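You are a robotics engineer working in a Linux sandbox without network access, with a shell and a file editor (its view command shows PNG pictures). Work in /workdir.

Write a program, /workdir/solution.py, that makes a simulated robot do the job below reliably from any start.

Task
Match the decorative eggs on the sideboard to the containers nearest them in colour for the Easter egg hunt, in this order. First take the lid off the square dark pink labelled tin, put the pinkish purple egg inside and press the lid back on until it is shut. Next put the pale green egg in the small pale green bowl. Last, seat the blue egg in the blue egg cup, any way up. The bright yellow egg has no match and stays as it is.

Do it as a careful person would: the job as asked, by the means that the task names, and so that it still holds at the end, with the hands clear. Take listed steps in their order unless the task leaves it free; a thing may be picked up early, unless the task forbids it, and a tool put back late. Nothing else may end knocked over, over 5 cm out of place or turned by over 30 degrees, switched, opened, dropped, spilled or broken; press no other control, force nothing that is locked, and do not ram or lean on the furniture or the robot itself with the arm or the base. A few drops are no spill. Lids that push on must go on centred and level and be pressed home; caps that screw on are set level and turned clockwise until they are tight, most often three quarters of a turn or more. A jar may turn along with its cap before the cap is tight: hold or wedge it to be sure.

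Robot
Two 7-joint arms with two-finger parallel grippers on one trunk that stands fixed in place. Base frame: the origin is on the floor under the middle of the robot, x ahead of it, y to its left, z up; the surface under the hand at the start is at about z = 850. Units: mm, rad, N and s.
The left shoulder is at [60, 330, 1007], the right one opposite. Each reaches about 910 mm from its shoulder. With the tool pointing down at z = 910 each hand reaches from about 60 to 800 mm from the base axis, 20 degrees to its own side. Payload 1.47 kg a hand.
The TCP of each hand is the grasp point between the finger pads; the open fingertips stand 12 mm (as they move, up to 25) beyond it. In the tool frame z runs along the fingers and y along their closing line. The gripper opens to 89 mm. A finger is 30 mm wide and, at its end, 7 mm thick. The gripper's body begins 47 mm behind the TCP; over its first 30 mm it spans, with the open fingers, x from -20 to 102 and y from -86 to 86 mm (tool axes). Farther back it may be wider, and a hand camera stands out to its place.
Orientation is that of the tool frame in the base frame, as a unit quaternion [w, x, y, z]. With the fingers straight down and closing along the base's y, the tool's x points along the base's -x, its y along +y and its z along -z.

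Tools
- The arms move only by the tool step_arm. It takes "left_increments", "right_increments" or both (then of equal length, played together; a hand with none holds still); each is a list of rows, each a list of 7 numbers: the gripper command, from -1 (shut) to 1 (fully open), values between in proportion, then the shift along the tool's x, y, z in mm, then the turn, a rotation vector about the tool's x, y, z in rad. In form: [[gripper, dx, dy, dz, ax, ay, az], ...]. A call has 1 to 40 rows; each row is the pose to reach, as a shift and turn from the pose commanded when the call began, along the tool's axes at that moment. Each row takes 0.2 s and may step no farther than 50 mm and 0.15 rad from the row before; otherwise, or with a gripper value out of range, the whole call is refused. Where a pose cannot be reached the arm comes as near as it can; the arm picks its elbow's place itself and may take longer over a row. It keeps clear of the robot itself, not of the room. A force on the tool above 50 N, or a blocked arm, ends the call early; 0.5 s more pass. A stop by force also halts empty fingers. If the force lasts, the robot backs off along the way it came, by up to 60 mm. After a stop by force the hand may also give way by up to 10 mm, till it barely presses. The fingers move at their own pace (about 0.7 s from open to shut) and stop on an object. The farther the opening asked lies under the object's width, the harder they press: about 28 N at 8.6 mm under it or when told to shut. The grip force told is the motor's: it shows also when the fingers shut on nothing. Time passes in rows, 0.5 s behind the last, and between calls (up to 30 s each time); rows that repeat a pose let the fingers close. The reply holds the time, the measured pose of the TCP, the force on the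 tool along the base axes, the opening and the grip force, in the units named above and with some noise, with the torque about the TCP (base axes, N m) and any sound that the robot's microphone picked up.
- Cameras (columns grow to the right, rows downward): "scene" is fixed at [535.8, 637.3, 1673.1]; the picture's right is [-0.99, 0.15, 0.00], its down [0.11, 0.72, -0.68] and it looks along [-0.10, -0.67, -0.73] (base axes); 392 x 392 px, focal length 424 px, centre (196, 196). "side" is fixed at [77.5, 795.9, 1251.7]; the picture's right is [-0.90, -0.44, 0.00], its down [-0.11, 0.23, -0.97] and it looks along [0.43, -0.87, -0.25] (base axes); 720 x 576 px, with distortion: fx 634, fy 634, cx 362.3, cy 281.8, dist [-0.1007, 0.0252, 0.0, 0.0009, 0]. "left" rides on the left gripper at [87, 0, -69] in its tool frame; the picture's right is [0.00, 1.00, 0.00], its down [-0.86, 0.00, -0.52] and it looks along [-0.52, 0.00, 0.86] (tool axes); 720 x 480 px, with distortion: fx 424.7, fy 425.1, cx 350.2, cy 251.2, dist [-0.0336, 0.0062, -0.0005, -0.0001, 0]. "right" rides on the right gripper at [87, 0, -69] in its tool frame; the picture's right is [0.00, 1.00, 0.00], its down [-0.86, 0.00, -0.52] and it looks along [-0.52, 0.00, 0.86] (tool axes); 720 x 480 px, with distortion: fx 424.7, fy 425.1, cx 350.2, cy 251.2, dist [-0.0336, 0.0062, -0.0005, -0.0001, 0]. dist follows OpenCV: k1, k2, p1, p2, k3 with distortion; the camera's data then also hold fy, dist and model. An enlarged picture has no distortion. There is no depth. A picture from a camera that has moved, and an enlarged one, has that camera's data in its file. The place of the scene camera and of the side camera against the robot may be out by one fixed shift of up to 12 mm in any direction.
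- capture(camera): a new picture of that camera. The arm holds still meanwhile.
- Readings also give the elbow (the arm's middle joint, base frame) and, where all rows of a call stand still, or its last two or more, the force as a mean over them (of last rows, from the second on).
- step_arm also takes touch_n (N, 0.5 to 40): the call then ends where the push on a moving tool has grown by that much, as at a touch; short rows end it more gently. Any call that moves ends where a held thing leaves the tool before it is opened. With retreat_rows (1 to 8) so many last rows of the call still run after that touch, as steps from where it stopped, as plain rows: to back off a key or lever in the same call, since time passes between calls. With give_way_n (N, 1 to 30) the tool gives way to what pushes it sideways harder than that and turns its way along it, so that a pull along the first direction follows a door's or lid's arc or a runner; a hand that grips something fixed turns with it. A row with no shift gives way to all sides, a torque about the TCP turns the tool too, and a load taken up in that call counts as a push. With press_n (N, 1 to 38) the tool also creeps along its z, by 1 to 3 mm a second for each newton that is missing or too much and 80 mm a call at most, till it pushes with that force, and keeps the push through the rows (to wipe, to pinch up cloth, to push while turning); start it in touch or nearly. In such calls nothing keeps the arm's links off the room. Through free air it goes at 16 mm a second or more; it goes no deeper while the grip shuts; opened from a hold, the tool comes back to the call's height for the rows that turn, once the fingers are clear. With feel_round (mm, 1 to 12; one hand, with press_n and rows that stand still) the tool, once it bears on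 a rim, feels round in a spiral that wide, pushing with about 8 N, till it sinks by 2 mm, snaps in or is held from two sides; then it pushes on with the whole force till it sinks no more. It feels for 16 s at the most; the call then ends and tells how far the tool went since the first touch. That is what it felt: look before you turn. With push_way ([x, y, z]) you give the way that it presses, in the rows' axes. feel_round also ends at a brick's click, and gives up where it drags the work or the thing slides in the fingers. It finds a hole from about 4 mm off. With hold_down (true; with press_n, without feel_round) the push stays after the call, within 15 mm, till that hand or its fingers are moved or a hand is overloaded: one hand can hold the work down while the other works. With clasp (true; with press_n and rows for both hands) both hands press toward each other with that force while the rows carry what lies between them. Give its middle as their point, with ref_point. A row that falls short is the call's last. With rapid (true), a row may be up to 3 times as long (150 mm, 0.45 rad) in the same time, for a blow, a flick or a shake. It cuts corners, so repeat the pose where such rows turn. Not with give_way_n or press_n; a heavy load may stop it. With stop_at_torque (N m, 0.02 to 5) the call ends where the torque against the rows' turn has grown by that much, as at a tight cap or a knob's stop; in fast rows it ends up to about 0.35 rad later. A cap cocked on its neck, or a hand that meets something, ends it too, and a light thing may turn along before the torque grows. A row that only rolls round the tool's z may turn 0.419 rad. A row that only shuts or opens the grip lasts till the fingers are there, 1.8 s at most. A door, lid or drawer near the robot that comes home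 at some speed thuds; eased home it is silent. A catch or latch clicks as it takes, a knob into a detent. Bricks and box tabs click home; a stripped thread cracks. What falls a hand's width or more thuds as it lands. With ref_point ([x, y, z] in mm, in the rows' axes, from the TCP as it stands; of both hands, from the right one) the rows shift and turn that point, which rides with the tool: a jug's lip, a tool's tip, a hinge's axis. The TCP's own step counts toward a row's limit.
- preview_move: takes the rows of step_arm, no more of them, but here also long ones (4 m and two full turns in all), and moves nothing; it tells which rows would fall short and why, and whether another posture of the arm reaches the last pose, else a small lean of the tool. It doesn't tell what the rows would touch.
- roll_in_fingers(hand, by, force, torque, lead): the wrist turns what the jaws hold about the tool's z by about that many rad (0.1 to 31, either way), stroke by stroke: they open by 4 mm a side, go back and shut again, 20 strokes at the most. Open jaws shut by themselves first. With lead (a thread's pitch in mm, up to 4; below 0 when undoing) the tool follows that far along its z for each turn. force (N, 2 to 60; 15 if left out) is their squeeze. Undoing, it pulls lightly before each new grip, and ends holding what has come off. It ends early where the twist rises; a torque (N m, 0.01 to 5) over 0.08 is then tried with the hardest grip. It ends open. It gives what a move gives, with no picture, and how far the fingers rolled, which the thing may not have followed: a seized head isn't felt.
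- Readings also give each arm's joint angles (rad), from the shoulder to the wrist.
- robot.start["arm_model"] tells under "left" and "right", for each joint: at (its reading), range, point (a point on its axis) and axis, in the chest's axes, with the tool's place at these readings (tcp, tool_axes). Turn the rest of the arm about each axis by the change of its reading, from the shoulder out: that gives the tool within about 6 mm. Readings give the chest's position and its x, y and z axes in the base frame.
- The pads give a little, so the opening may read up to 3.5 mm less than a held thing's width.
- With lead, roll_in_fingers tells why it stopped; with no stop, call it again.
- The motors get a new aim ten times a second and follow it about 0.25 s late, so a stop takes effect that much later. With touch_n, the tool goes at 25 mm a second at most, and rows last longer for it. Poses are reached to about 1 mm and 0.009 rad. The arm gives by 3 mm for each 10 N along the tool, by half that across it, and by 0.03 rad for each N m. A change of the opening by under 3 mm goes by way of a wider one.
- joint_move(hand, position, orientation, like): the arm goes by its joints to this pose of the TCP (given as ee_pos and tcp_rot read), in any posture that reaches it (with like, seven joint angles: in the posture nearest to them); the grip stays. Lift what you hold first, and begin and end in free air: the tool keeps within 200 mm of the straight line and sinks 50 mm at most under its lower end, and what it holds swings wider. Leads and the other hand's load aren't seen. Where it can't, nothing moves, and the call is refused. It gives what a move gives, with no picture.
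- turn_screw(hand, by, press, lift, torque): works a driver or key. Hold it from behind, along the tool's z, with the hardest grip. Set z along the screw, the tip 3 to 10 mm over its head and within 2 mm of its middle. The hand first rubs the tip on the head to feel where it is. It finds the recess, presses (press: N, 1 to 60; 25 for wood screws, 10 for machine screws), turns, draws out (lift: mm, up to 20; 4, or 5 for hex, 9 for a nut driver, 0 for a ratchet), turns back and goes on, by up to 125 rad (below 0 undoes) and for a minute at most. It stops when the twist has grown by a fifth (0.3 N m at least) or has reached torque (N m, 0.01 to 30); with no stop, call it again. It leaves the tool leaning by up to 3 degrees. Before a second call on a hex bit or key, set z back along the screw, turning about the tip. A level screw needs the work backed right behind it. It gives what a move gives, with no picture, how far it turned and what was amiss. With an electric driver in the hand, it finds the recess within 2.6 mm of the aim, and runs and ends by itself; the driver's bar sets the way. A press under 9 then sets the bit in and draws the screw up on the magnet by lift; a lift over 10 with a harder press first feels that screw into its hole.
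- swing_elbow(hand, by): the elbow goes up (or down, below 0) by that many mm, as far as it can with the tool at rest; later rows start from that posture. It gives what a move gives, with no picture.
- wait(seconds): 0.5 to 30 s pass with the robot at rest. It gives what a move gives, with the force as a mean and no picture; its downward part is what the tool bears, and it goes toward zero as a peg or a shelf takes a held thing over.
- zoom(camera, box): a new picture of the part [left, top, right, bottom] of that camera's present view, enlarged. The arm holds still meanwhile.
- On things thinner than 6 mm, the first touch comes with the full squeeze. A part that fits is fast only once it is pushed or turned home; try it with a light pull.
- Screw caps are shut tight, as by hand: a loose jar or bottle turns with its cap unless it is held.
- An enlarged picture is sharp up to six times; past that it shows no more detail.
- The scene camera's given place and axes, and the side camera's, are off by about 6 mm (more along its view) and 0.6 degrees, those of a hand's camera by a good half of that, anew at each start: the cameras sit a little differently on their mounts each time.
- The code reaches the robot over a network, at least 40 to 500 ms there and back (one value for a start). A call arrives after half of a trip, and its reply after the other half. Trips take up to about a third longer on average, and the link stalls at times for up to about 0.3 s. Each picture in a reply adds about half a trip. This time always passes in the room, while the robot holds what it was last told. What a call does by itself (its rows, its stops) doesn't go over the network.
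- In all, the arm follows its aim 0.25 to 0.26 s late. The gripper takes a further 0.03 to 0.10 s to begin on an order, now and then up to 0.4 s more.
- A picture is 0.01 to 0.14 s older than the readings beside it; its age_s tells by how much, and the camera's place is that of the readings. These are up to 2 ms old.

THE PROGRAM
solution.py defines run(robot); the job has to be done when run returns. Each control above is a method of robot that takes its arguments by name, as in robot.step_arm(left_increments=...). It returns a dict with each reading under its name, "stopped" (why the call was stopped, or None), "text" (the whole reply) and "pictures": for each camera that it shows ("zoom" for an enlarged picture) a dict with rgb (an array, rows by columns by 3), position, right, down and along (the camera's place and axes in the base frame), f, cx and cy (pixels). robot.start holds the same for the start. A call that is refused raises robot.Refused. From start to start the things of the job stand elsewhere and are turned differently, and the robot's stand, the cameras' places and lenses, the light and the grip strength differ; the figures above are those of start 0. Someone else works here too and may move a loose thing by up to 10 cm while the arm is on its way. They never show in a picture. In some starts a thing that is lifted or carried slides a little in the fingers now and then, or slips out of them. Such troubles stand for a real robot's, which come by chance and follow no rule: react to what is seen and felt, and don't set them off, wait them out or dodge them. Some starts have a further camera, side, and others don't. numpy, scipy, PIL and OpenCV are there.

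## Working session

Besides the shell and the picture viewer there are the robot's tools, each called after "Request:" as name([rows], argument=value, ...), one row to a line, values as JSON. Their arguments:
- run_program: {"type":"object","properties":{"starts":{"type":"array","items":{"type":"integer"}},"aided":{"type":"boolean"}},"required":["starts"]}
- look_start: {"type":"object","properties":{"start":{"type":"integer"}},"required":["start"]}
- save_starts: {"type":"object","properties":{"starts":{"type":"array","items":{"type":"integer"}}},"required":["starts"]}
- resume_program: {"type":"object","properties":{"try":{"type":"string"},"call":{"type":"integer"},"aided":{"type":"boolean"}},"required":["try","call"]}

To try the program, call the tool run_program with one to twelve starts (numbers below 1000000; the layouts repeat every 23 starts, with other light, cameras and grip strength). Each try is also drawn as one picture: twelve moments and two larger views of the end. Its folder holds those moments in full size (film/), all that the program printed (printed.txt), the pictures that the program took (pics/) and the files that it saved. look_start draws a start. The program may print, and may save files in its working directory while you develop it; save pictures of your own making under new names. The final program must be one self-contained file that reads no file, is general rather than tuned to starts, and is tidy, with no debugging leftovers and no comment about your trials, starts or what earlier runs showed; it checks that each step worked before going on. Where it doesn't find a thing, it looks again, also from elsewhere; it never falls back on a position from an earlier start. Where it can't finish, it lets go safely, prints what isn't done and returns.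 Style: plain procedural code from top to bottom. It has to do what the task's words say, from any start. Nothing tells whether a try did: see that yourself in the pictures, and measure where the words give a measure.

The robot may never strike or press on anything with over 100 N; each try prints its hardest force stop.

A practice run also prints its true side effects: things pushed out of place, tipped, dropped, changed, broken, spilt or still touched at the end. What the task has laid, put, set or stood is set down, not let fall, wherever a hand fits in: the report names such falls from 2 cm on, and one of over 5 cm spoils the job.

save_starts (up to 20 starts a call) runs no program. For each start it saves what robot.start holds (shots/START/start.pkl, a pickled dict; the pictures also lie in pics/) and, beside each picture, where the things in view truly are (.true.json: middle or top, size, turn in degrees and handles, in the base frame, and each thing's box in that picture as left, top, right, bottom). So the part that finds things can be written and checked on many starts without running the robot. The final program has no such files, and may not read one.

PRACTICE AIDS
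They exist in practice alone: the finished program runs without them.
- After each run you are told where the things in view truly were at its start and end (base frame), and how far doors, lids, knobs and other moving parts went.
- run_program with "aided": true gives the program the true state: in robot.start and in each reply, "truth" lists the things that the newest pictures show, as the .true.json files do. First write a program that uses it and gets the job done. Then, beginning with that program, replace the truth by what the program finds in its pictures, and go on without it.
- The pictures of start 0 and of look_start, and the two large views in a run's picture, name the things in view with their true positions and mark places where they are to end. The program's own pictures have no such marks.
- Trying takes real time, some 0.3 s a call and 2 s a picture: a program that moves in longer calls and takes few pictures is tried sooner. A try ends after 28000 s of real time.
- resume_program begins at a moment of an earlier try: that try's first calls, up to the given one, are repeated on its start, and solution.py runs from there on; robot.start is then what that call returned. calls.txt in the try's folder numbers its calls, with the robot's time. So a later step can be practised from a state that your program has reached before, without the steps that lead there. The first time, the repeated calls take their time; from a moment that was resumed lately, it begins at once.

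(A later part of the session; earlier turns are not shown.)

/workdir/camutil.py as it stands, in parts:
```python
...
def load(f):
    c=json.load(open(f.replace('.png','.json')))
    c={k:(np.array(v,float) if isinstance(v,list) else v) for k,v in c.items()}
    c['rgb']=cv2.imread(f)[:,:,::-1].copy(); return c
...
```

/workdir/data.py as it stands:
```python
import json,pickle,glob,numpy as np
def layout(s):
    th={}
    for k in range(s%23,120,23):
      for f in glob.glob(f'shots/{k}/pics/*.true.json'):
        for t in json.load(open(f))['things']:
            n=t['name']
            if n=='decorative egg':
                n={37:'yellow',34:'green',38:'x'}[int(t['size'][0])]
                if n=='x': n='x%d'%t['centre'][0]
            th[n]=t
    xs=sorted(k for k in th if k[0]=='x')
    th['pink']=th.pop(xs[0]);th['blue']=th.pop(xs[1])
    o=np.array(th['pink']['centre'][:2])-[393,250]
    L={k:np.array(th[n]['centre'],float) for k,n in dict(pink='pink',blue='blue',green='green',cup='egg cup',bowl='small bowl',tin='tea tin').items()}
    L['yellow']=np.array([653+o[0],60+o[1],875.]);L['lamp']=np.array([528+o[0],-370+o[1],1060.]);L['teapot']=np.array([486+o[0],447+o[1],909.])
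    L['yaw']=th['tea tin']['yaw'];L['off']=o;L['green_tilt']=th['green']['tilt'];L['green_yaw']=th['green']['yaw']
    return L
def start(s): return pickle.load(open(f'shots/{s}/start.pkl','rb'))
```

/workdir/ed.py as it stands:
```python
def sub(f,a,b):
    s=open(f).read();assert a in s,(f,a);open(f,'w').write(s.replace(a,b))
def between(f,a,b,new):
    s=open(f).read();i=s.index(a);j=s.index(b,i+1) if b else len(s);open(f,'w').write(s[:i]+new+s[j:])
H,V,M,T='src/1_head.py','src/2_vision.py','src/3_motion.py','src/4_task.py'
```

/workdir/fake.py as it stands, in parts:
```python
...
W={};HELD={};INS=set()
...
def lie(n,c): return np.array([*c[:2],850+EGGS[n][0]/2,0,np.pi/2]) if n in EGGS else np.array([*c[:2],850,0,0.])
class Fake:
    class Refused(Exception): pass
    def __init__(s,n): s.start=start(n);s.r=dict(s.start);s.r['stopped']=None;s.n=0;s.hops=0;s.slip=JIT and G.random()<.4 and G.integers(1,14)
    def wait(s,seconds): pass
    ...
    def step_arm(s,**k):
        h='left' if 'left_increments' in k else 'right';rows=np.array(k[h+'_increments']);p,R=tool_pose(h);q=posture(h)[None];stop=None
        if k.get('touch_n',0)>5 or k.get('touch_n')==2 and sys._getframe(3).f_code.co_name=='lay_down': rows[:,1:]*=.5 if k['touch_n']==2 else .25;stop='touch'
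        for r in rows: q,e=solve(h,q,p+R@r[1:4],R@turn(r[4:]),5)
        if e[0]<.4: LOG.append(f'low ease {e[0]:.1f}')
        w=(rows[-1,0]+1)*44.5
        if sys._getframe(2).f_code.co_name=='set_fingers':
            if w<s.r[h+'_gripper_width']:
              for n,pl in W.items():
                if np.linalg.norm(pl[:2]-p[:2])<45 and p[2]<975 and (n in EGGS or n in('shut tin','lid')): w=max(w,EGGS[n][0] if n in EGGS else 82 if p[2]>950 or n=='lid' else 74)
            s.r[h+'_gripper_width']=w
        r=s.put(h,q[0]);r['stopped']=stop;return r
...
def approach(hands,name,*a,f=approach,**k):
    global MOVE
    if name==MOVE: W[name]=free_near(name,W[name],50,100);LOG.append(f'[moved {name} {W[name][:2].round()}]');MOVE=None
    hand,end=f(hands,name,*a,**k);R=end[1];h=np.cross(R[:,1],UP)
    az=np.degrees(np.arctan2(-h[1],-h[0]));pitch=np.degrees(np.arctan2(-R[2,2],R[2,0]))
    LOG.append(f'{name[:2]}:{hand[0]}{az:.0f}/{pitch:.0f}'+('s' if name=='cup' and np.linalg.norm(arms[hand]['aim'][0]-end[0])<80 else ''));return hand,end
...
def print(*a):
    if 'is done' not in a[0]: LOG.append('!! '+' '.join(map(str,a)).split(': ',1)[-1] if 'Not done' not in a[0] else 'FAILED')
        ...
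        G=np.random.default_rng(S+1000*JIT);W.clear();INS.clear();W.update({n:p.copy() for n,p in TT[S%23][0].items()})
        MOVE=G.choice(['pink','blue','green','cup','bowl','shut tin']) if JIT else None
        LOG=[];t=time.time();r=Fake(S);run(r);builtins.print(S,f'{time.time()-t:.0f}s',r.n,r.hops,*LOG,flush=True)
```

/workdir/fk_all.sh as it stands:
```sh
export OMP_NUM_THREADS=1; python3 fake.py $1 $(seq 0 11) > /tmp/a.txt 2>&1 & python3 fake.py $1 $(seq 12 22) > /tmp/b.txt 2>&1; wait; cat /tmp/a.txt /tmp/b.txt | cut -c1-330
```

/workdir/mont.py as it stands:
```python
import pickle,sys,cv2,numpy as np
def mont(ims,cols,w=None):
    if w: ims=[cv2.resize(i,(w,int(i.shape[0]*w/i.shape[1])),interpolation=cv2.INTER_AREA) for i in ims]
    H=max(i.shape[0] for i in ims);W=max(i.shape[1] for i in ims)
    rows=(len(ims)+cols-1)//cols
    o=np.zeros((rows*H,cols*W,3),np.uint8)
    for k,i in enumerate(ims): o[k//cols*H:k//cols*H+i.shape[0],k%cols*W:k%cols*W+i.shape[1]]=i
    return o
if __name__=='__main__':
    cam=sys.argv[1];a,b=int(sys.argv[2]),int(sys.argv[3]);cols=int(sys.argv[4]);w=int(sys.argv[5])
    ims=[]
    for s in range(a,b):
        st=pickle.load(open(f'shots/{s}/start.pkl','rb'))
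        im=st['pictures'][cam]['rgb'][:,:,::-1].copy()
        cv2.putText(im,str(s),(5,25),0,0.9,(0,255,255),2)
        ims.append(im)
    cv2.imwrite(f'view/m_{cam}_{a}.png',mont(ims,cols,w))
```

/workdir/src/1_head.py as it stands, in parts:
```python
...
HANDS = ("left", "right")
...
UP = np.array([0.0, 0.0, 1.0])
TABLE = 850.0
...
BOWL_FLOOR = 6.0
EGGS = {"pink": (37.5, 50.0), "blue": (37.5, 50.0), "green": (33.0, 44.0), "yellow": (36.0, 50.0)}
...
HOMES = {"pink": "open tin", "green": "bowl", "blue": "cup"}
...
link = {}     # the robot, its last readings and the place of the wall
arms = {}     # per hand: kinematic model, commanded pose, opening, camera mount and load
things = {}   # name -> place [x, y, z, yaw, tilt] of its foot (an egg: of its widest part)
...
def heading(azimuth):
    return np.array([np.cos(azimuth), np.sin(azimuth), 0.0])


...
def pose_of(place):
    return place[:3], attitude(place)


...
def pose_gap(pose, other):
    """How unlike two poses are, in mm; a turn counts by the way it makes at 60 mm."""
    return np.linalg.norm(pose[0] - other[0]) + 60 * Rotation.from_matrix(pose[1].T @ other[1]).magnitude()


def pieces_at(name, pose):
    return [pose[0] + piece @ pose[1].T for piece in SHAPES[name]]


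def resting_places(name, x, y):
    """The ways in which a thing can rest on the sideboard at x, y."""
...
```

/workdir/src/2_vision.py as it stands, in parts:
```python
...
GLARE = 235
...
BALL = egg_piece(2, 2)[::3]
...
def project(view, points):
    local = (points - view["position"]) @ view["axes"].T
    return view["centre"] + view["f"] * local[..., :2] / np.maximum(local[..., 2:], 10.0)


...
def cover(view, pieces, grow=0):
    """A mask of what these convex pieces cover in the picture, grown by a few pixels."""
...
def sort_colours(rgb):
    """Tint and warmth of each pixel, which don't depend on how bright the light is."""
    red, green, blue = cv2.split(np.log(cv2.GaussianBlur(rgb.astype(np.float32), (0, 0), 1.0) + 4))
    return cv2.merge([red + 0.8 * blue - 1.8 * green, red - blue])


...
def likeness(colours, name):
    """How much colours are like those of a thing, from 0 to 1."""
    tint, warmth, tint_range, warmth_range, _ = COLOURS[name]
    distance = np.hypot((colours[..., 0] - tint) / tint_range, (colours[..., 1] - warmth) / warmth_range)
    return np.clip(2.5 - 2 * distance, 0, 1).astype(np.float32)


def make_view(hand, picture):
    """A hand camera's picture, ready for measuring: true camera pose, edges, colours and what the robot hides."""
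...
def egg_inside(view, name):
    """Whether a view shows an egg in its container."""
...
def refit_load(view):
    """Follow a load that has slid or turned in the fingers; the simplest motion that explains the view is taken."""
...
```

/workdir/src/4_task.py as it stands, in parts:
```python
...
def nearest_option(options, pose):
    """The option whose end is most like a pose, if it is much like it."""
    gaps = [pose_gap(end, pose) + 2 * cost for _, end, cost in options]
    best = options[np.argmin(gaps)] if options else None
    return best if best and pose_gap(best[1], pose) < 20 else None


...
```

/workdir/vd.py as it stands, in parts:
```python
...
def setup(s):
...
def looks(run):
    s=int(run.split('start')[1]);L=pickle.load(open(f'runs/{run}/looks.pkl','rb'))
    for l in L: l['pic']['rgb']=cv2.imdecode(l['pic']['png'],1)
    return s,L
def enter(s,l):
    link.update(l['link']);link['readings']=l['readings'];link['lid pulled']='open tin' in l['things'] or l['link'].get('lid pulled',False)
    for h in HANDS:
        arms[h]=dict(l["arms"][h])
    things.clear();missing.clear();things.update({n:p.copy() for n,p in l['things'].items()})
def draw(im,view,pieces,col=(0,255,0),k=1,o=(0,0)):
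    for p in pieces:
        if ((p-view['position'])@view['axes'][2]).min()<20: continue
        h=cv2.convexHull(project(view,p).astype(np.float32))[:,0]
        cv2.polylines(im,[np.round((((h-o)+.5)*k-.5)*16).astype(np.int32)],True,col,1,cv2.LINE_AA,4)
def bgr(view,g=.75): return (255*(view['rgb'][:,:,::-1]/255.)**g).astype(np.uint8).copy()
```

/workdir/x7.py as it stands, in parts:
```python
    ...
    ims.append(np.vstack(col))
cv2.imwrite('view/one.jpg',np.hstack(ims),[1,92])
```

```bash
cd /workdir && python3 - <<'EOF'
from ed import *
sub('fake.py',"    if name==MOVE: W[name]=","    if name==MOVE and JIT>=10:\n        W[name]=lie(name,[link['wall']-EGGS[name][0]/2-G.uniform(0,6),G.uniform(-200,250)]);W[name][3]=np.pi/2+G.uniform(-.3,.3);LOG.append(f'[wall {name} {W[name][:2].round()}]');MOVE=None\n    if name==MOVE: W[name]=")
sub('fake.py',"'bowl','shut tin']) if JIT else None","'bowl','shut tin'][:3 if JIT>=10 else 6]) if JIT else None")
sub('fake.py',"s.slip=JIT and G.random()","s.slip=0<JIT<10 and G.random()")
EOF
timeout 570 bash fk_all.sh 10
```

```text
0 18s 177 155 sh:r-80/90 laid l [wall pink [727.  58.]] pi:l-175/130 DROPPED !! the pink egg is nowhere to be seen. !! the pink egg is nowhere to be seen. !! the pink egg is nowhere to be seen. !! the pink egg is nowhere to be seen. !! the pink egg is nowhere to be seen. FAILED
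1 38s 137 91 sh:r-89/90 laid l pi:l-90/90 op:l-134/90 li:r150/90 op:r-179/90 gr:l-45/75 bo:l-15/75 [wall blue [725. -48.]] !! the blue egg does not stay where it was seen. !! the blue egg does not stay where it was seen. !! the blue egg does not stay where it was seen. !! the blue egg does not stay where it was seen. !! the blue
2 33s 85 40 sh:r-68/90 laid l pi:r-90/90 op:r-113/90 li:r90/90 op:r22/90 ROOM sh:r112/90 [wall green [680.  47.]] !! there is no room for a hand at the green egg. ROOM !! there is no room for a hand at the green egg. ROOM !! there is no room for a hand at the green egg. ROOM !! there is no room for a hand at the green egg. ROOM 
3 22s 206 184 sh:r-83/90 laid l [wall pink [675. 249.]] pi:l-174/120 DROPPED !! the pink egg is nowhere to be seen. !! the pink egg is nowhere to be seen. !! the pink egg is nowhere to be seen. !! the pink egg is nowhere to be seen. !! the pink egg is nowhere to be seen. FAILED
4 39s 83 36 sh:r-93/90 laid l pi:r-90/90 op:r-48/90 li:r150/90 op:r177/90 gr:l-60/65 bo:l-30/75 [wall blue [777.   7.]] !! there is no room for a hand at the blue egg. ROOM !! there is no room for a hand at the blue egg. ROOM !! there is no room for a hand at the blue egg. ROOM !! there is no room for a hand at the blue egg. ROO
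5 36s 84 38 sh:r-8/90 laid l pi:l-90/90 op:l-53/90 li:r180/100 op:r172/100 gr:l-90/65 bo:l-60/65 [wall blue [777. 239.]] !! there is no room for a hand at the blue egg. ROOM !! there is no room for a hand at the blue egg. ROOM !! there is no room for a hand at the blue egg. ROOM !! there is no room for a hand at the blue egg. RO
6 35s 220 166 sh:r-119/90 laid l pi:r90/70 op:r106/90 li:r120/100 op:r151/100 gr:r15/105 bo:r45/55 [wall blue [775. -14.]] bl:l180/126 DROPPED !! the blue egg is nowhere to be seen. !! the blue egg is nowhere to be seen. !! the blue egg is nowhere to be seen. !! the blue egg is nowhere to be seen. !! the blue egg is nowhere to b
7 20s 199 177 sh:r-54/100 laid l [wall pink [779. -26.]] pi:r-179/131 DROPPED !! the pink egg is nowhere to be seen. !! the pink egg is nowhere to be seen. !! the pink egg is nowhere to be seen. !! the pink egg is nowhere to be seen. !! the pink egg is nowhere to be seen. FAILED
8 41s 84 37 sh:r127/80 laid l pi:r-90/100 op:r-98/90 li:r150/90 op:r37/90 gr:l-75/75 bo:l-60/75 [wall blue [777.  86.]] !! there is no room for a hand at the blue egg. ROOM !! there is no room for a hand at the blue egg. ROOM !! there is no room for a hand at the blue egg. ROOM !! there is no room for a hand at the blue egg. ROO
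9 80s 120 84 sh:r-27/100 laid l pi:l-90/90 op:l-72/90 li:r180/90 op:r153/90 [wall green [728.  72.]] !! the green egg does not stay where it was seen. !! the green egg does not stay where it was seen. !! the green egg does not stay where it was seen. !! the green egg does not stay where it was seen. !! the green egg does not sta
10 41s 81 35 sh:r-148/100 laid l pi:l-90/90 op:l-103/90 li:r150/100 op:r122/100 gr:r60/115 bo:r60/65 [wall blue [729. 127.]] !! there is no room for a hand at the blue egg. ROOM !! there is no room for a hand at the blue egg. ROOM !! there is no room for a hand at the blue egg. ROOM !! there is no room for a hand at the blue egg
11 30s 112 55 sh:l17/90 laid l pi:l-90/90 op:l-118/90 li:l-180/90 op:l-73/90 [wall green [776. -63.]] gr:l2/34 bo:l45/75 bl:l-90/115 cu:l-90/25
12 33s 88 41 sh:r-139/90 laid l pi:r-90/90 op:r-94/90 li:r-180/90 op:r131/90 gr:l-105/65 bo:l-90/75 [wall blue [728. 183.]] !! there is no room for a hand at the blue egg. ROOM !! there is no room for a hand at the blue egg. ROOM !! there is no room for a hand at the blue egg. ROOM !! there is no room for a hand at the blue egg.
13 35s 87 40 sh:r-96/90 laid l pi:r-90/90 op:r-141/90 li:r120/90 op:r84/90 gr:l-135/75 bo:l-90/75 [wall blue [726.  99.]] !! there is no room for a hand at the blue egg. ROOM !! there is no room for a hand at the blue egg. ROOM !! there is no room for a hand at the blue egg. ROOM !! there is no room for a hand at the blue egg. R
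14 25s 208 186 sh:r-5/100 laid l [wall pink [774. -40.]] pi:r180/130 DROPPED !! the pink egg is nowhere to be seen. !! the pink egg is nowhere to be seen. !! the pink egg is nowhere to be seen. !! the pink egg is nowhere to be seen. !! the pink egg is nowhere to be seen. FAILED
15 66s 112 75 sh:r-159/90 laid l pi:r-90/90 op:r-114/90 li:r60/90 op:r111/90 [wall green [ 730. -102.]] !! the green egg does not stay where it was seen. !! the green egg does not stay where it was seen. !! the green egg does not stay where it was seen. !! the green egg does not stay where it was seen. !! the green egg does not 
16 73s 118 81 sh:r7/90 laid l pi:r-90/90 op:r-128/90 li:r120/90 op:r7/90 [wall green [729. -92.]] !! the green egg does not stay where it was seen. !! the green egg does not stay where it was seen. !! the green egg does not stay where it was seen. !! the green egg does not stay where it was seen. !! the green egg does not stay w
17 30s 69 32 sh:r-127/90 laid l pi:r-90/100 op:r-82/90 li:r-180/90 op:r143/90 [wall green [680.  79.]] !! there is no room for a hand at the green egg. ROOM !! there is no room for a hand at the green egg. ROOM !! there is no room for a hand at the green egg. ROOM !! there is no room for a hand at the green egg. ROOM !! there is
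18 52s 112 76 sh:r-20/90 laid l pi:l-90/90 op:l-65/90 li:r180/90 op:r160/90 [wall green [730. -29.]] !! the green egg does not stay where it was seen. !! the green egg does not stay where it was seen. !! the green egg does not stay where it was seen. !! the green egg does not stay where it was seen. !! the green egg does not sta
19 49s 226 172 sh:r-111/90 laid l pi:l-90/90 op:l-156/90 li:l-120/80 op:l-111/80 gr:l-75/65 bo:l-75/75 [wall blue [676. -89.]] bl:l-178/115 DROPPED !! the blue egg is nowhere to be seen. !! the blue egg is nowhere to be seen. !! the blue egg is nowhere to be seen. !! the blue egg is nowhere to be seen. !! the blue egg is nowhere
20 29s 189 166 sh:r-152/90 laid l [wall pink [723. -26.]] pi:r172/111 DROPPED !! the pink egg is nowhere to be seen. !! the pink egg is nowhere to be seen. !! the pink egg is nowhere to be seen. !! the pink egg is nowhere to be seen. !! the pink egg is nowhere to be seen. FAILED
21 10s 37 22 sh:r-82/90 laid l [wall pink [728. 176.]] !! there is no room for a hand at the pink egg. !! there is no room for a hand at the pink egg. !! there is no room for a hand at the pink egg. !! there is no room for a hand at the pink egg. !! there is no room for a hand at the pink egg. FAILED
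22 32s 71 34 sh:r-24/90 laid l pi:r90/70 op:r111/90 li:r120/90 op:r66/90 [wall green [777. 140.]] !! there is no room for a hand at the green egg. ROOM !! there is no room for a hand at the green egg. ROOM !! there is no room for a hand at the green egg. ROOM !! there is no room for a hand at the green egg. ROOM !! there is no r
```

```bash
cd /workdir && python3 - <<'EOF'
from ed import *
sub('fake.py',"rows[:,1:]*=.5 if k['touch_n']==2 else .25","rows[:,1:]*=.75 if k['touch_n']==2 else .25")
sub(T,'''    gaps = [pose_gap(end, pose) + 2 * cost for _, end, cost in options]
    best = options[np.argmin(gaps)] if options else None
''','''    best = min(options, key=lambda option: pose_gap(option[1], pose), default=None)
''')
EOF
timeout 570 bash fk_all.sh 10 | sed 's/sh:.*\[wall/[wall/' | cut -c1-150
```

```text
0 31s 111 47 [wall pink [727.  58.]] pi:l-175/130 laid p pi:l-39/90 op:l-35/90 li:r150/90 op:r100/90 gr:l-60/65 bo:l-45/75 bl:l-90/115 cu:l-90/25
1 29s 115 51 [wall blue [725. -48.]] bl:l-170/115 laid b bl:l66/116 cu:l-45/25
2 37s 88 43 [wall green [680.  47.]] !! there is no room for a hand at the green egg. ROOM !! there is no room for a hand at the green egg. ROOM !! th
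3 31s 114 50 [wall pink [675. 249.]] pi:l-174/120 laid p pi:l-86/90 op:l-128/90 li:r150/90 op:r-173/90 gr:l-150/75 bo:l-105/75 bl:l-90/115 cu:l-105/25
4 40s 84 37 [wall blue [777.   7.]] !! there is no room for a hand at the blue egg. ROOM !! there is no room for a hand at the blue egg. ROOM !! there
5 38s 84 38 [wall blue [777. 239.]] !! there is no room for a hand at the blue egg. ROOM !! there is no room for a hand at the blue egg. ROOM !! there
6 30s 108 43 [wall blue [775. -14.]] bl:l180/126 laid b bl:l9/65 cu:l30/145
7 29s 114 49 [wall pink [779. -26.]] pi:r-179/131 laid p pi:r71/90 op:r81/90 li:r120/90 op:r126/90 gr:r-0/75 bo:r30/65 bl:r-84/116 cu:r-15/25
8 44s 85 38 [wall blue [777.  86.]] !! there is no room for a hand at the blue egg. ROOM !! there is no room for a hand at the blue egg. ROOM !! there
9 30s 103 47 [wall green [728.  72.]] gr:l178/115 bo:l-120/75 bl:l-90/115 cu:l-105/25
10 49s 87 41 [wall blue [729. 127.]] !! there is no room for a hand at the blue egg. ROOM !! there is no room for a hand at the blue egg. ROOM !! ther
11 33s 105 49 [wall green [776. -63.]] gr:l2/34 bo:l45/75 bl:l-90/115 cu:l-90/25
12 34s 88 41 [wall blue [728. 183.]] !! there is no room for a hand at the blue egg. ROOM !! there is no room for a hand at the blue egg. ROOM !! ther
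13 35s 87 40 [wall blue [726.  99.]] !! there is no room for a hand at the blue egg. ROOM !! there is no room for a hand at the blue egg. ROOM !! ther
14 35s 116 51 [wall pink [774. -40.]] pi:r180/130 laid p pi:r69/90 op:r40/90 li:r60/100 op:r85/100 gr:l-45/75 bo:l-30/75 bl:l-90/115 cu:l-135/25
15 29s 99 43 [wall green [ 730. -102.]] gr:l174/115 bo:l-150/75 bl:l-90/115 cu:l-150/25
16 27s 95 38 [wall green [729. -92.]] gr:l175/115 bo:l-90/75 bl:l-90/125 cu:l-150/35
17 31s 68 31 [wall green [680.  79.]] !! there is no room for a hand at the green egg. ROOM !! there is no room for a hand at the green egg. ROOM !! t
18 29s 98 42 [wall green [730. -29.]] gr:l-176/115 bo:l-150/75 bl:l-90/115 cu:l-105/25
19 33s 111 46 [wall blue [676. -89.]] bl:l-178/115 laid b bl:l-153/116 cu:l-150/25
20 31s 117 51 [wall pink [723. -26.]] pi:r172/111 laid p pi:r94/80 op:r73/90 li:r120/90 op:r118/90 gr:l-120/75 bo:l-105/75 bl:l-90/115 cu:l-150/25
21 13s 40 25 [wall pink [728. 176.]] !! there is no room for a hand at the pink egg. !! there is no room for a hand at the pink egg. !! there is no ro
22 35s 73 36 [wall green [777. 140.]] !! there is no room for a hand at the green egg. ROOM !! there is no room for a hand at the green egg. ROOM !! t
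```

```bash
cd /workdir && timeout 570 bash fk_all.sh 0 | cut -c1-200
```

```text
0 31s 96 40 sh:r-80/90 laid l pi:l-90/90 op:l-125/90 li:r150/90 op:r100/90 gr:l-60/65 bo:l-45/75 bl:l-90/115 cu:l-90/25
1 28s 101 45 sh:r-89/90 laid l pi:l-90/90 op:l-134/90 li:r150/90 op:r-179/90 gr:l-45/75 bo:l-15/75 bl:l-90/115 cu:l-90/25
2 29s 113 48 sh:r-68/100 laid l pi:r-90/90 op:r-113/90 li:r120/90 op:r22/90 ROOM sh:r112/90 gr:l170/115 bo:l-120/75 bl:l-90/105 cu:l-135/25
3 30s 99 43 sh:r-83/90 laid l pi:l-90/90 op:l-38/90 li:r150/90 op:r97/90 gr:l-135/75 bo:l-105/75 bl:l-90/115 cu:l-105/25
4 26s 98 41 sh:r-93/90 laid l pi:r-90/90 op:r-48/90 li:r150/90 op:r177/90 gr:l-60/65 bo:l-30/75 bl:l-90/115 cu:l-60/25
5 22s 99 43 sh:r-8/90 laid l pi:l-90/90 op:l-53/90 li:r180/100 op:r172/100 gr:l-90/65 bo:l-60/65 bl:l-90/105 cu:l-0/15
6 26s 98 41 sh:r-119/90 laid l pi:r90/70 op:r106/90 li:r120/100 op:r151/100 gr:r45/115 bo:r30/55 bl:l-90/115 cu:l-75/25
7 24s 101 44 sh:r-54/100 laid l pi:r-90/90 op:r-99/90 li:r120/90 op:r126/90 gr:r-0/75 bo:r30/65 bl:r-84/116 cu:r-15/25
8 27s 97 40 sh:r127/80 laid l pi:r-90/100 op:r-98/90 li:r150/90 op:r37/90 gr:l-75/75 bo:l-60/75 bl:l-90/115 cu:l90/25
9 26s 97 41 sh:r-27/100 laid l pi:l-90/90 op:l-72/90 li:r180/90 op:r153/90 gr:l-120/45 bo:l-105/75 bl:l-90/115 cu:l-105/25
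10 23s 96 40 sh:r-148/100 laid l pi:l-90/90 op:l-103/90 li:r150/100 op:r122/100 gr:r60/125 bo:r60/65 bl:l-90/115 cu:l-105/25
11 26s 98 42 sh:l17/90 laid l pi:l-90/90 op:l-118/90 li:r120/90 op:r17/90 gr:l-60/65 bo:l-30/75 bl:l-90/115 cu:l-90/25
12 33s 98 41 sh:r-139/90 laid l pi:r-90/90 op:r-94/90 li:r-180/90 op:r131/90 gr:l-105/65 bo:l-90/75 bl:r90/105 cu:r135/25
13 33s 98 41 sh:r-96/90 laid l pi:r-90/90 op:r-51/90 li:r120/90 op:r84/90 gr:l-135/75 bo:l-90/75 bl:l-90/115 cu:l-90/25
14 33s 101 44 sh:r-5/100 laid l pi:r-90/90 op:r-50/90 li:r-60/70 op:r-95/70 gr:l-45/75 bo:l-30/75 bl:l-90/115 cu:l-150/25
15 26s 97 40 sh:r-159/90 laid l pi:r-90/90 op:r-114/90 li:r60/90 op:r111/90 gr:r105/75 bo:r105/75 bl:l-90/115 cu:l-135/25
16 25s 94 37 sh:r7/90 laid l pi:r-90/90 op:r-128/90 li:r120/90 op:r7/90 gr:l-120/75 bo:l-90/75 bl:l-90/125 cu:l-150/35
17 27s 92 35 sh:r-127/90 laid l pi:r90/70 op:r98/90 li:r-180/90 op:r143/90 gr:l-105/75 bo:l-75/65 bl:l-90/115 cu:l-150/25
18 27s 98 42 sh:r-20/90 laid l pi:l-90/90 op:l-65/90 li:r180/90 op:r160/90 gr:l-90/65 bo:l-75/75 bl:l-90/115 cu:l-105/25
19 26s 97 40 sh:r-111/90 laid l pi:l-90/90 op:l-156/90 li:l-120/80 op:l-111/80 gr:l-75/65 bo:l-60/75 bl:l-90/105 cu:l-150/15
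20 28s 98 42 sh:r-152/90 laid l pi:l-90/90 op:l163/90 li:r60/90 op:r118/90 gr:l-120/75 bo:l-105/75 bl:l-90/115 cu:l-150/25
21 24s 103 47 sh:r-82/90 laid l pi:l-90/90 op:l-127/90 li:r30/90 op:r98/90 gr:l180/75 bo:l-75/75 bl:l-90/125 cu:l-30/35
22 23s 102 45 sh:r-24/90 laid l pi:r90/70 op:r111/90 li:r120/90 op:r66/90 gr:l-105/45 bo:l-90/75 bl:l90/105 cu:l-15/15
```

```bash
cd /workdir && timeout 578 bash fk_all.sh 1 | grep -E '!!|FAILED|low' | cut -c1-330
```

```text
1 32s 117 56 [moved shut tin [ 429. -102.]] sh:r-48/100 laid l pi:l-90/90 op:l-93/90 li:r150/90 op:r132/90 gr:l-45/75 [slip green [469. 244.]] !! the green egg has slipped out of the fingers. gr:l138/75 bo:l105/75 bl:l-90/115 cu:l-90/25
2 32s 130 60 sh:r-68/90 laid l pi:r-90/90 [slip pink [ 457. -134.]] !! the pink egg has slipped out of the fingers. pi:r124/100 op:r67/90 li:r90/90 op:r22/90 ROOM sh:r112/90 gr:l170/115 bo:l-120/75 bl:l-90/105 [moved cup [339.  73.]] cu:l90/25
3 33s 114 53 sh:r-83/90 laid l pi:l-90/90 [slip pink [302. 206.]] !! the pink egg has slipped out of the fingers. pi:l-146/90 op:l142/90 li:r150/90 op:r-173/90 gr:l-150/75 bo:l-105/75 [moved blue [436.   1.]] bl:l173/115 cu:l-105/25
4 28s 95 41 sh:r-93/90 [slip lid [429. -83.]] !! the lid has slipped out of the fingers. pi:r-90/90 op:r-48/90 li:r106/90 op:r87/90 gr:l-60/65 [moved bowl [638.  54.]] bo:l-45/75 bl:l-90/115 cu:l-60/25
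9 27s 96 42 sh:r-27/100 [slip lid [369.  39.]] !! the lid has slipped out of the fingers. pi:l-90/90 op:l-162/90 li:r127/90 op:r153/90 gr:l-120/45 [moved bowl [643. 220.]] bo:l-90/75 bl:l-90/115 cu:l-105/25
19 37s 106 44 sh:r-111/90 laid l pi:l-90/90 [slip pink [465.   7.]] !! the pink egg has slipped out of the fingers. pi:r81/90 op:r114/90 li:l-120/80 op:l-111/80 [moved green [ 541. -140.]] gr:l-77/75 bo:l-60/75 bl:l-90/105 cu:l-150/15
20 35s 110 48 [moved shut tin [ 385. -242.]] sh:r-109/90 laid l pi:r-90/90 op:r26/90 li:r120/100 op:r71/100 gr:l-120/75 bo:l-105/75 bl:l-90/115 [slip blue [449.  42.]] !! the blue egg has slipped out of the fingers. bl:l-101/115 cu:l-150/25
21 30s 122 61 sh:r-82/90 laid l pi:l-90/90 [slip pink [521. 145.]] !! the pink egg has slipped out of the fingers. pi:l-112/90 op:l-127/90 li:r-150/90 op:r-82/90 gr:l180/75 bo:l-75/75 [moved blue [484.   1.]] bl:l116/125 cu:l-30/35
```

```bash
cd /workdir && grep -c "INSIDE" runs/02[1-5]*/log.txt | awk -F: '{s+=$2} END{print s}'; grep -H "INSIDE.*False" runs/02[1-5]*/log.txt; cat > x8.py <<'EOF'
exec(open('vd.py').read())
Q=[]
def match(*a,_f=match):
    r=_f(*a);Q.append(r[0]);return r
S={}
for run in sys.argv[1:]:
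    s,L=looks(run);setup(s);last=None
    for i,l in enumerate(L):
        h=l['hand']
        if l.get('why')!='set_egg_in' or 'after' not in l: continue
        if l['arms'][h]['load']:
            last=l['arms'][h]['load'];continue
        enter(s,l);things.clear();things.update(l['after']);v=make_view(h,l['pic']);egg_inside(v,last);S.setdefault(last,[]).append((round(float(Q[-1]),2),run[4:]))
for n in S: print(n,sorted(S[n])[:5],np.median([q for q,_ in S[n]]))
EOF
(python3 x8.py $(ls runs | grep -E '^02[23]') > /tmp/r1.txt 2>&1 &) ; python3 x8.py $(ls runs | grep -E '^02[145]') ; sleep 3; cat /tmp/r1.txt
```

```text
162
pink [(0.42, 'start202'), (0.53, 'start211'), (0.57, 'start14'), (0.58, 'start3'), (0.58, 'start8')] 0.69
green [(0.44, 'start4'), (0.45, 'start14'), (0.46, 'start200'), (0.48, 'start210'), (0.49, 'start19')] 0.55
blue [(0.67, 'start14'), (0.7, 'start16'), (0.7, 'start21'), (0.73, 'start201'), (0.74, 'start200')] 0.77
pink [(0.44, 'start109'), (0.51, 'start106'), (0.51, 'start108'), (0.51, 'start115'), (0.52, 'start117')] 0.645
green [(0.45, 'start108'), (0.47, 'start105'), (0.48, 'start111'), (0.49, 'start104'), (0.49, 'start116')] 0.555
blue [(0.69, 'start22'), (0.7, 'start109'), (0.71, 'start111'), (0.74, 'start106'), (0.75, 'start108')] 0.79
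```

```bash
cd /workdir && cat > x9.py <<'EOF'
exec(open('vd.py').read())
Q=[]
def match(*a,_f=match):
    r=_f(*a);Q.append(r[0]);return r
S={}
for run in sys.argv[1:]:
    s,L=looks(run);setup(s)
    for i,l in enumerate(L):
        h=l['hand']
        if 'after' not in l or l['arms'][h]['load']: continue
        for n,home in HOMES.items():
            if home not in l['seen'] or home not in l['after']: continue
            d=np.linalg.norm(l['after'][home][:3]-l['pic']['position'])
            if d>380: continue
            enter(s,l);things.clear();things.update(l['after']);v=make_view(h,l['pic']);egg_inside(v,n)
            S.setdefault((n,'out' if n in l['after'] else 'in',l['why']=='seen_at_home' or l['why']=='inspect'),[]).append(round(float(Q[-1]),2))
for n in sorted(S): print(n,len(S[n]),sorted(S[n])[::-1][:14] if n[1]=='out' else sorted(S[n])[:14])
EOF
(python3 x9.py $(ls runs | grep -E '^02[23]') > /tmp/r1.txt 2>&1 &) ; python3 x9.py $(ls runs | grep -E '^02[145]') ; sleep 3; cat /tmp/r1.txt
```

```text
('blue', 'in', False) 31 [0.67, 0.7, 0.7, 0.73, 0.74, 0.74, 0.74, 0.75, 0.75, 0.75, 0.76, 0.76, 0.77, 0.77]
('blue', 'out', False) 58 [0.67, 0.67, 0.61, 0.6, 0.55, 0.54, 0.54, 0.51, 0.5, 0.47, 0.46, 0.46, 0.45, 0.42]
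('blue', 'out', True) 1 [0.28]
('green', 'in', False) 66 [0.0, 0.0, 0.0, 0.0, 0.0, 0.01, 0.02, 0.03, 0.03, 0.04, 0.06, 0.09, 0.09, 0.11]
('green', 'in', True) 2 [0.58, 0.6]
('green', 'out', False) 2 [0.34, 0.07]
('pink', 'in', False) 32 [0.0, 0.42, 0.53, 0.57, 0.58, 0.58, 0.6, 0.6, 0.63, 0.63, 0.64, 0.64, 0.64, 0.67]
('pink', 'in', True) 3 [0.74, 0.75, 0.76]
('blue', 'in', False) 22 [0.69, 0.7, 0.71, 0.74, 0.75, 0.77, 0.78, 0.78, 0.78, 0.79, 0.79, 0.79, 0.8, 0.8]
('blue', 'in', True) 2 [0.51, 0.62]
('blue', 'out', False) 40 [0.87, 0.83, 0.61, 0.56, 0.55, 0.54, 0.52, 0.52, 0.5, 0.48, 0.46, 0.43, 0.41, 0.4]
('blue', 'out', True) 1 [0.36]
('green', 'in', False) 49 [0.0, 0.0, 0.0, 0.01, 0.02, 0.07, 0.07, 0.08, 0.09, 0.12, 0.13, 0.26, 0.3, 0.31]
('green', 'out', False) 3 [0.31, 0.26, 0.0]
('pink', 'in', False) 22 [0.44, 0.51, 0.51, 0.51, 0.52, 0.54, 0.56, 0.59, 0.6, 0.62, 0.62, 0.67, 0.69, 0.69]
```

```bash
cd /workdir && cat > x10.py <<'EOF'
exec(open('vd.py').read())
Q=[]
def match(*a,_f=match):
    r=_f(*a);Q.append(r);return r
R=[]
for run in sys.argv[1:]:
    s,L=looks(run);setup(s)
    for i,l in enumerate(L):
        h=l['hand'];n='blue';home='cup'
        if 'after' not in l or l['arms'][h]['load']: continue
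        if home not in l['seen'] or home not in l['after']: continue
        d=np.linalg.norm(l['after'][home][:3]-l['pic']['position'])
        if d>380: continue
        enter(s,l);things.clear();things.update(l['after']);v=make_view(h,l['pic']);egg_inside(v,n);q,p=Q[-1]
        c=project(v,things[home][:3]+55*UP);k=d/250;o=c-60/k;im=cv2.warpAffine(bgr(v),np.array([[1.5*k,0,-o[0]*1.5*k],[0,1.5*k,-o[1]*1.5*k]]),(180,180))
        draw(im,v,pieces_at(n,pose_of(p)),(0,0,255),1.5*k,o);el=np.degrees(np.arcsin((v['position'][2]-905)/np.linalg.norm(v['position']-things[home][:3]-55*UP)))
        cv2.putText(im,f"{q:.2f} d{np.linalg.norm((p-things[home])[:2]):.0f} el{el:.0f}",(2,14),0,.5,(255,255,255))
        R.append((n in l['after'],q,im,np.linalg.norm((p-things[home])[:2]),run,i))
neg=sorted([r for r in R if r[0]],key=lambda r:-r[1]);pos=sorted([r for r in R if not r[0]],key=lambda r:r[1])
print([(r[4],r[5]) for r in neg[:4]]);print('pos d',np.sort([r[3] for r in pos]))
cv2.imwrite('view/one.jpg',np.vstack([np.hstack([r[2] for r in x]) for x in (neg[:7],neg[7:14],pos[:7])]),[1,92])
EOF
python3 x10.py $(ls runs | grep -E '^02[2345]')
```

```text
[('022_start108', 7), ('022_start106', 17), ('023_start113', 2), ('025_start206', 17)]
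pos d [0.99 1.07 1.23 1.28 1.33 1.52 1.52 1.6  1.65 1.67 1.79 1.8  1.91 1.92 1.94 1.99 2.08 2.1  2.14 2.17 2.18 2.43 2.46 2.52 2.61 2.66 2.84 2.85 2.92 3.03 4.33 4.49 5.01 5.25 5.39 5.4  5.57
 5.99 6.35 6.36 6.5  6.79 7.11 7.41]
```

View /workdir/view/one.jpg

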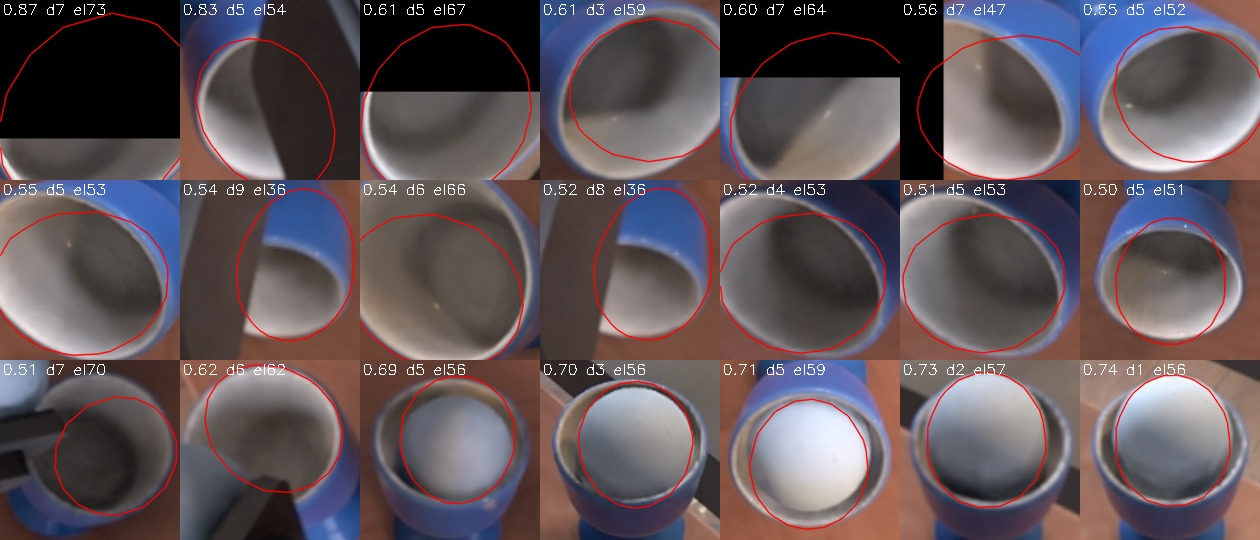

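```bash
cd /workdir && cat > x11.py <<'EOF'
exec(open('vd.py').read())
R=[]
for run in sys.argv[1:]:
    s,L=looks(run);setup(s)
    for i,l in enumerate(L):
        h=l['hand'];n='blue';home='cup'
        if 'after' not in l or any(l['arms'][k]['load']==n for k in HANDS): continue
        if home not in l['seen'] or home not in l['after']: continue
        d=np.linalg.norm(l['after'][home][:3]-l['pic']['position'])
        if d>380: continue
        enter(s,l);things.clear();things.update(l['after']);v=make_view(h,l['pic'])
        m=cover(v,[things[home][:3]+58*UP+12*BALL]);c=v['colours'][(m>v['robot'])&(v['rgb'].max(-1)<GLARE)]
        if len(c)<100 or l['arms'][h]['load']: continue
        R.append((n in l['after'],*np.median(c,0),*np.percentile(c[:,1],[20,80]),len(c)/m.sum(),run,i))
pickle.dump(R,open('/tmp/x11_%s.pkl'%sys.argv[1],'wb'))
for out in (0,1):
    A=np.array([r[1:6] for r in R if r[0]==out]);print(out,len(A));print(np.percentile(A,[0,5,50,95,100],axis=0))
EOF
(python3 x11.py $(ls runs | grep -E '^02[23]') > /tmp/r1.txt 2>&1 &) ; python3 x11.py $(ls runs | grep -E '^02[145]') ; sleep 1; cat /tmp/r1.txt
```

```text
0 31
[[ 0.02 -0.22 -0.28 -0.15  0.23]
 [ 0.02 -0.19 -0.24 -0.13  1.  ]
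 [ 0.03 -0.09 -0.19 -0.    1.  ]
 [ 0.05  0.04 -0.05  0.08  1.  ]
 [ 0.05  0.06 -0.04  0.1   1.  ]]
1 50
[[ 0.04 -0.16 -1.22 -0.12  0.06]
 [ 0.04 -0.13 -0.9  -0.09  0.7 ]
 [ 0.06  0.16  0.09  0.22  1.  ]
 [ 0.13  0.24  0.21  0.3   1.  ]
 [ 0.15  0.29  0.27  0.33  1.  ]]
0 22
[[ 0.02 -0.24 -0.3  -0.19  0.63]
 [ 0.02 -0.23 -0.27 -0.18  0.79]
 [ 0.03 -0.06 -0.14  0.02  1.  ]
 [ 0.04  0.04 -0.02  0.08  1.  ]
 [ 0.05  0.08  0.03  0.11  1.  ]]
1 40
[[ 0.01 -0.04 -1.05  0.04  0.18]
 [ 0.05  0.03 -0.38  0.1   0.62]
 [ 0.06  0.17  0.09  0.21  1.  ]
 [ 0.08  0.28  0.22  0.4   1.  ]
 [ 0.11  0.4   0.33  0.47  1.  ]]
```

```bash
cd /workdir && cat > x12.py <<'EOF'
exec(open('vd.py').read())
# collect views of containers, for the inside test
R=[]
for run in sys.argv[1:]:
    s,L=looks(run);setup(s);last=None
    for i,l in enumerate(L):
        h=l['hand']
        if 'after' not in l: continue
        if l['arms'][h]['load']: last=l['arms'][h]['load'];continue
        for n,home in HOMES.items():
            if home not in l['seen'] or home not in l['after']: continue
            if np.linalg.norm(l['after'][home][:3]-l['pic']['position'])>420: continue
            out=n in l['after'] or any(l['arms'][k]['load']==n for k in HANDS)
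            if not out and not(l['why']=='set_egg_in' and last==n or l['why']=='inspect'): continue
            enter(s,l);v=make_view(h,l['pic']);R.append(dict(n=n,out=out,home=l['after'][home],run=run,i=i,png=cv2.imencode('.png',v['rgb'])[1],robot=cv2.imencode('.png',v['robot'])[1],cast=arms[h]['cast'],**{k:v[k] for k in('centre','f','position','axes')}))
pickle.dump(R,open('/tmp/ins_%s.pkl'%sys.argv[1][:3],'wb'));print(len(R))
EOF
(python3 x12.py $(ls runs | grep -E '^02[23]') > /tmp/r1.txt 2>&1 &) ; python3 x12.py $(ls runs | grep -E '^02[145]') ; sleep 5; cat /tmp/r1.txt
cat > x13.py <<'EOF'
exec(open('vd.py').read())
R=sum([pickle.load(open(f,'rb')) for f in glob.glob('/tmp/ins_*.pkl')],[])
Q=[]
def match(*a,_f=match):
    r=_f(*a);Q.append((*r,a[3]));return r
def mk(r):
    v=dict(r);rgb=v['rgb']=cv2.imdecode(r['png'],1);v['robot']=cv2.imdecode(r['robot'],0);v['colours']=sort_colours(rgb)-r['cast'];v['wood']=likeness(v['colours'],'wood');v['shades']=np.log(cv2.GaussianBlur(rgb.astype(np.float32),(0,0),.8)+12);return v
n=sys.argv[1];O=[]
for r in R:
    if r['n']!=n: continue
    v=mk(r);things.clear();things[HOMES[n]]=r['home'];Q.clear();ok=egg_inside(v,n)
    if not Q: continue
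    q,p,hid=Q[-1];d=np.linalg.norm(v['position']-p[:3]);c=project(v,p[:3]);k=1.4*d/250;o=c-90/k;im=bgr(v);im[hid>0]//=2
    im=cv2.warpAffine(im,np.array([[k,0,-o[0]*k],[0,k,-o[1]*k]]),(180,180));draw(im,v,pieces_at(n,pose_of(p)),(0,0,255),k,o)
    cv2.putText(im,f"{q:.2f} d{np.linalg.norm((p-r['home'])[:2]):.0f} {r['run'][9:]}",(2,14),0,.5,(255,255,255));O.append((r['out'],q,im))
neg=sorted([r for r in O if r[0]],key=lambda r:-r[1]);pos=sorted([r for r in O if not r[0]],key=lambda r:r[1])
print('neg',len(neg),np.array([r[1] for r in neg[:12]]));print('pos',len(pos),np.array([r[1] for r in pos[:12]]),np.median([r[1] for r in pos]))
pad=lambda x:[r[2] for r in x]+[np.zeros((180,180,3),np.uint8)]*(7-len(x))
cv2.imwrite('view/one.jpg',np.vstack([np.hstack(pad(x)) for x in (neg[:7],pos[:7])]),[1,92])
EOF
python3 - <<'EOF'
from ed import *
between(V,'def egg_inside(','def refit_load(','''def egg_inside(view, name):
    """Whether a view shows an egg in its container, within the rim."""
    home = things[HOMES[name]]
    body = pieces_at(HOMES[name], pose_of(home))[-1]
    rim = body[body[:, 2] > body[:, 2].max() - 1]
    inward = rim.mean(0) - rim
    hidden = view["robot"] | 1 - cover(view, [rim + 4 * inward / np.linalg.norm(inward, axis=1, keepdims=True)])
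    if HOMES[name] == "cup":
        places = [np.array([*home[:2], TABLE + height, 0, tilt]) for height, tilt in ((52, 0), (59, np.pi))]
    else:
        spots = [home[:2]] + [home[:2] + 18 * heading(home[3] + k * np.pi / 3)[:2] for k in range(6)]
        places = [place + [0, 0, BOWL_FLOOR, 0, 0] for spot in spots for place in resting_places(name, *spot)[:5]]
    return match(view, name, places, hidden, 0.45)[0] > 0.42


''')
EOF
python3 x13.py blue
```

```text
161
116
neg 108 [0.39 0.36 0.36 0.31 0.28 0.25 0.24 0.22 0.22 0.22 0.21 0.2 ]
pos 53 [0.4  0.41 0.42 0.52 0.57 0.59 0.59 0.59 0.6  0.62 0.63 0.63] 0.67667555809021
```

View /workdir/view/one.jpg

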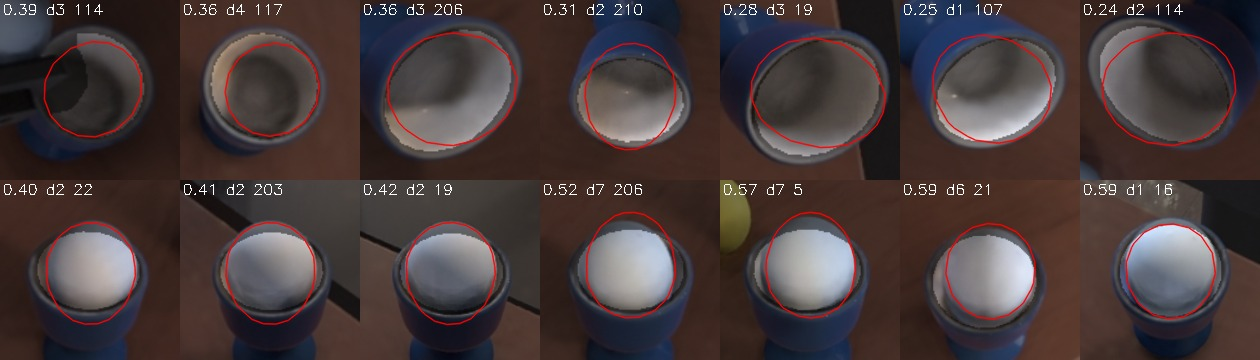

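```bash
cd /workdir && python3 x13.py pink && cp view/one.jpg /tmp/p.jpg && python3 x13.py green && python3 -c "
import cv2,numpy as np
cv2.imwrite('view/one.jpg',np.vstack([cv2.imread('/tmp/p.jpg'),cv2.imread('view/one.jpg')]))"
```

```text
neg 0 []
pos 56 [0.4  0.43 0.49 0.52 0.52 0.52 0.53 0.54 0.55 0.55 0.56 0.57] 0.6702662532357904
neg 6 [0.34 0.31 0.26 0.14 0.07 0.  ]
pos 54 [0.21 0.44 0.45 0.45 0.46 0.47 0.48 0.48 0.49 0.49 0.49 0.49] 0.5518236
```

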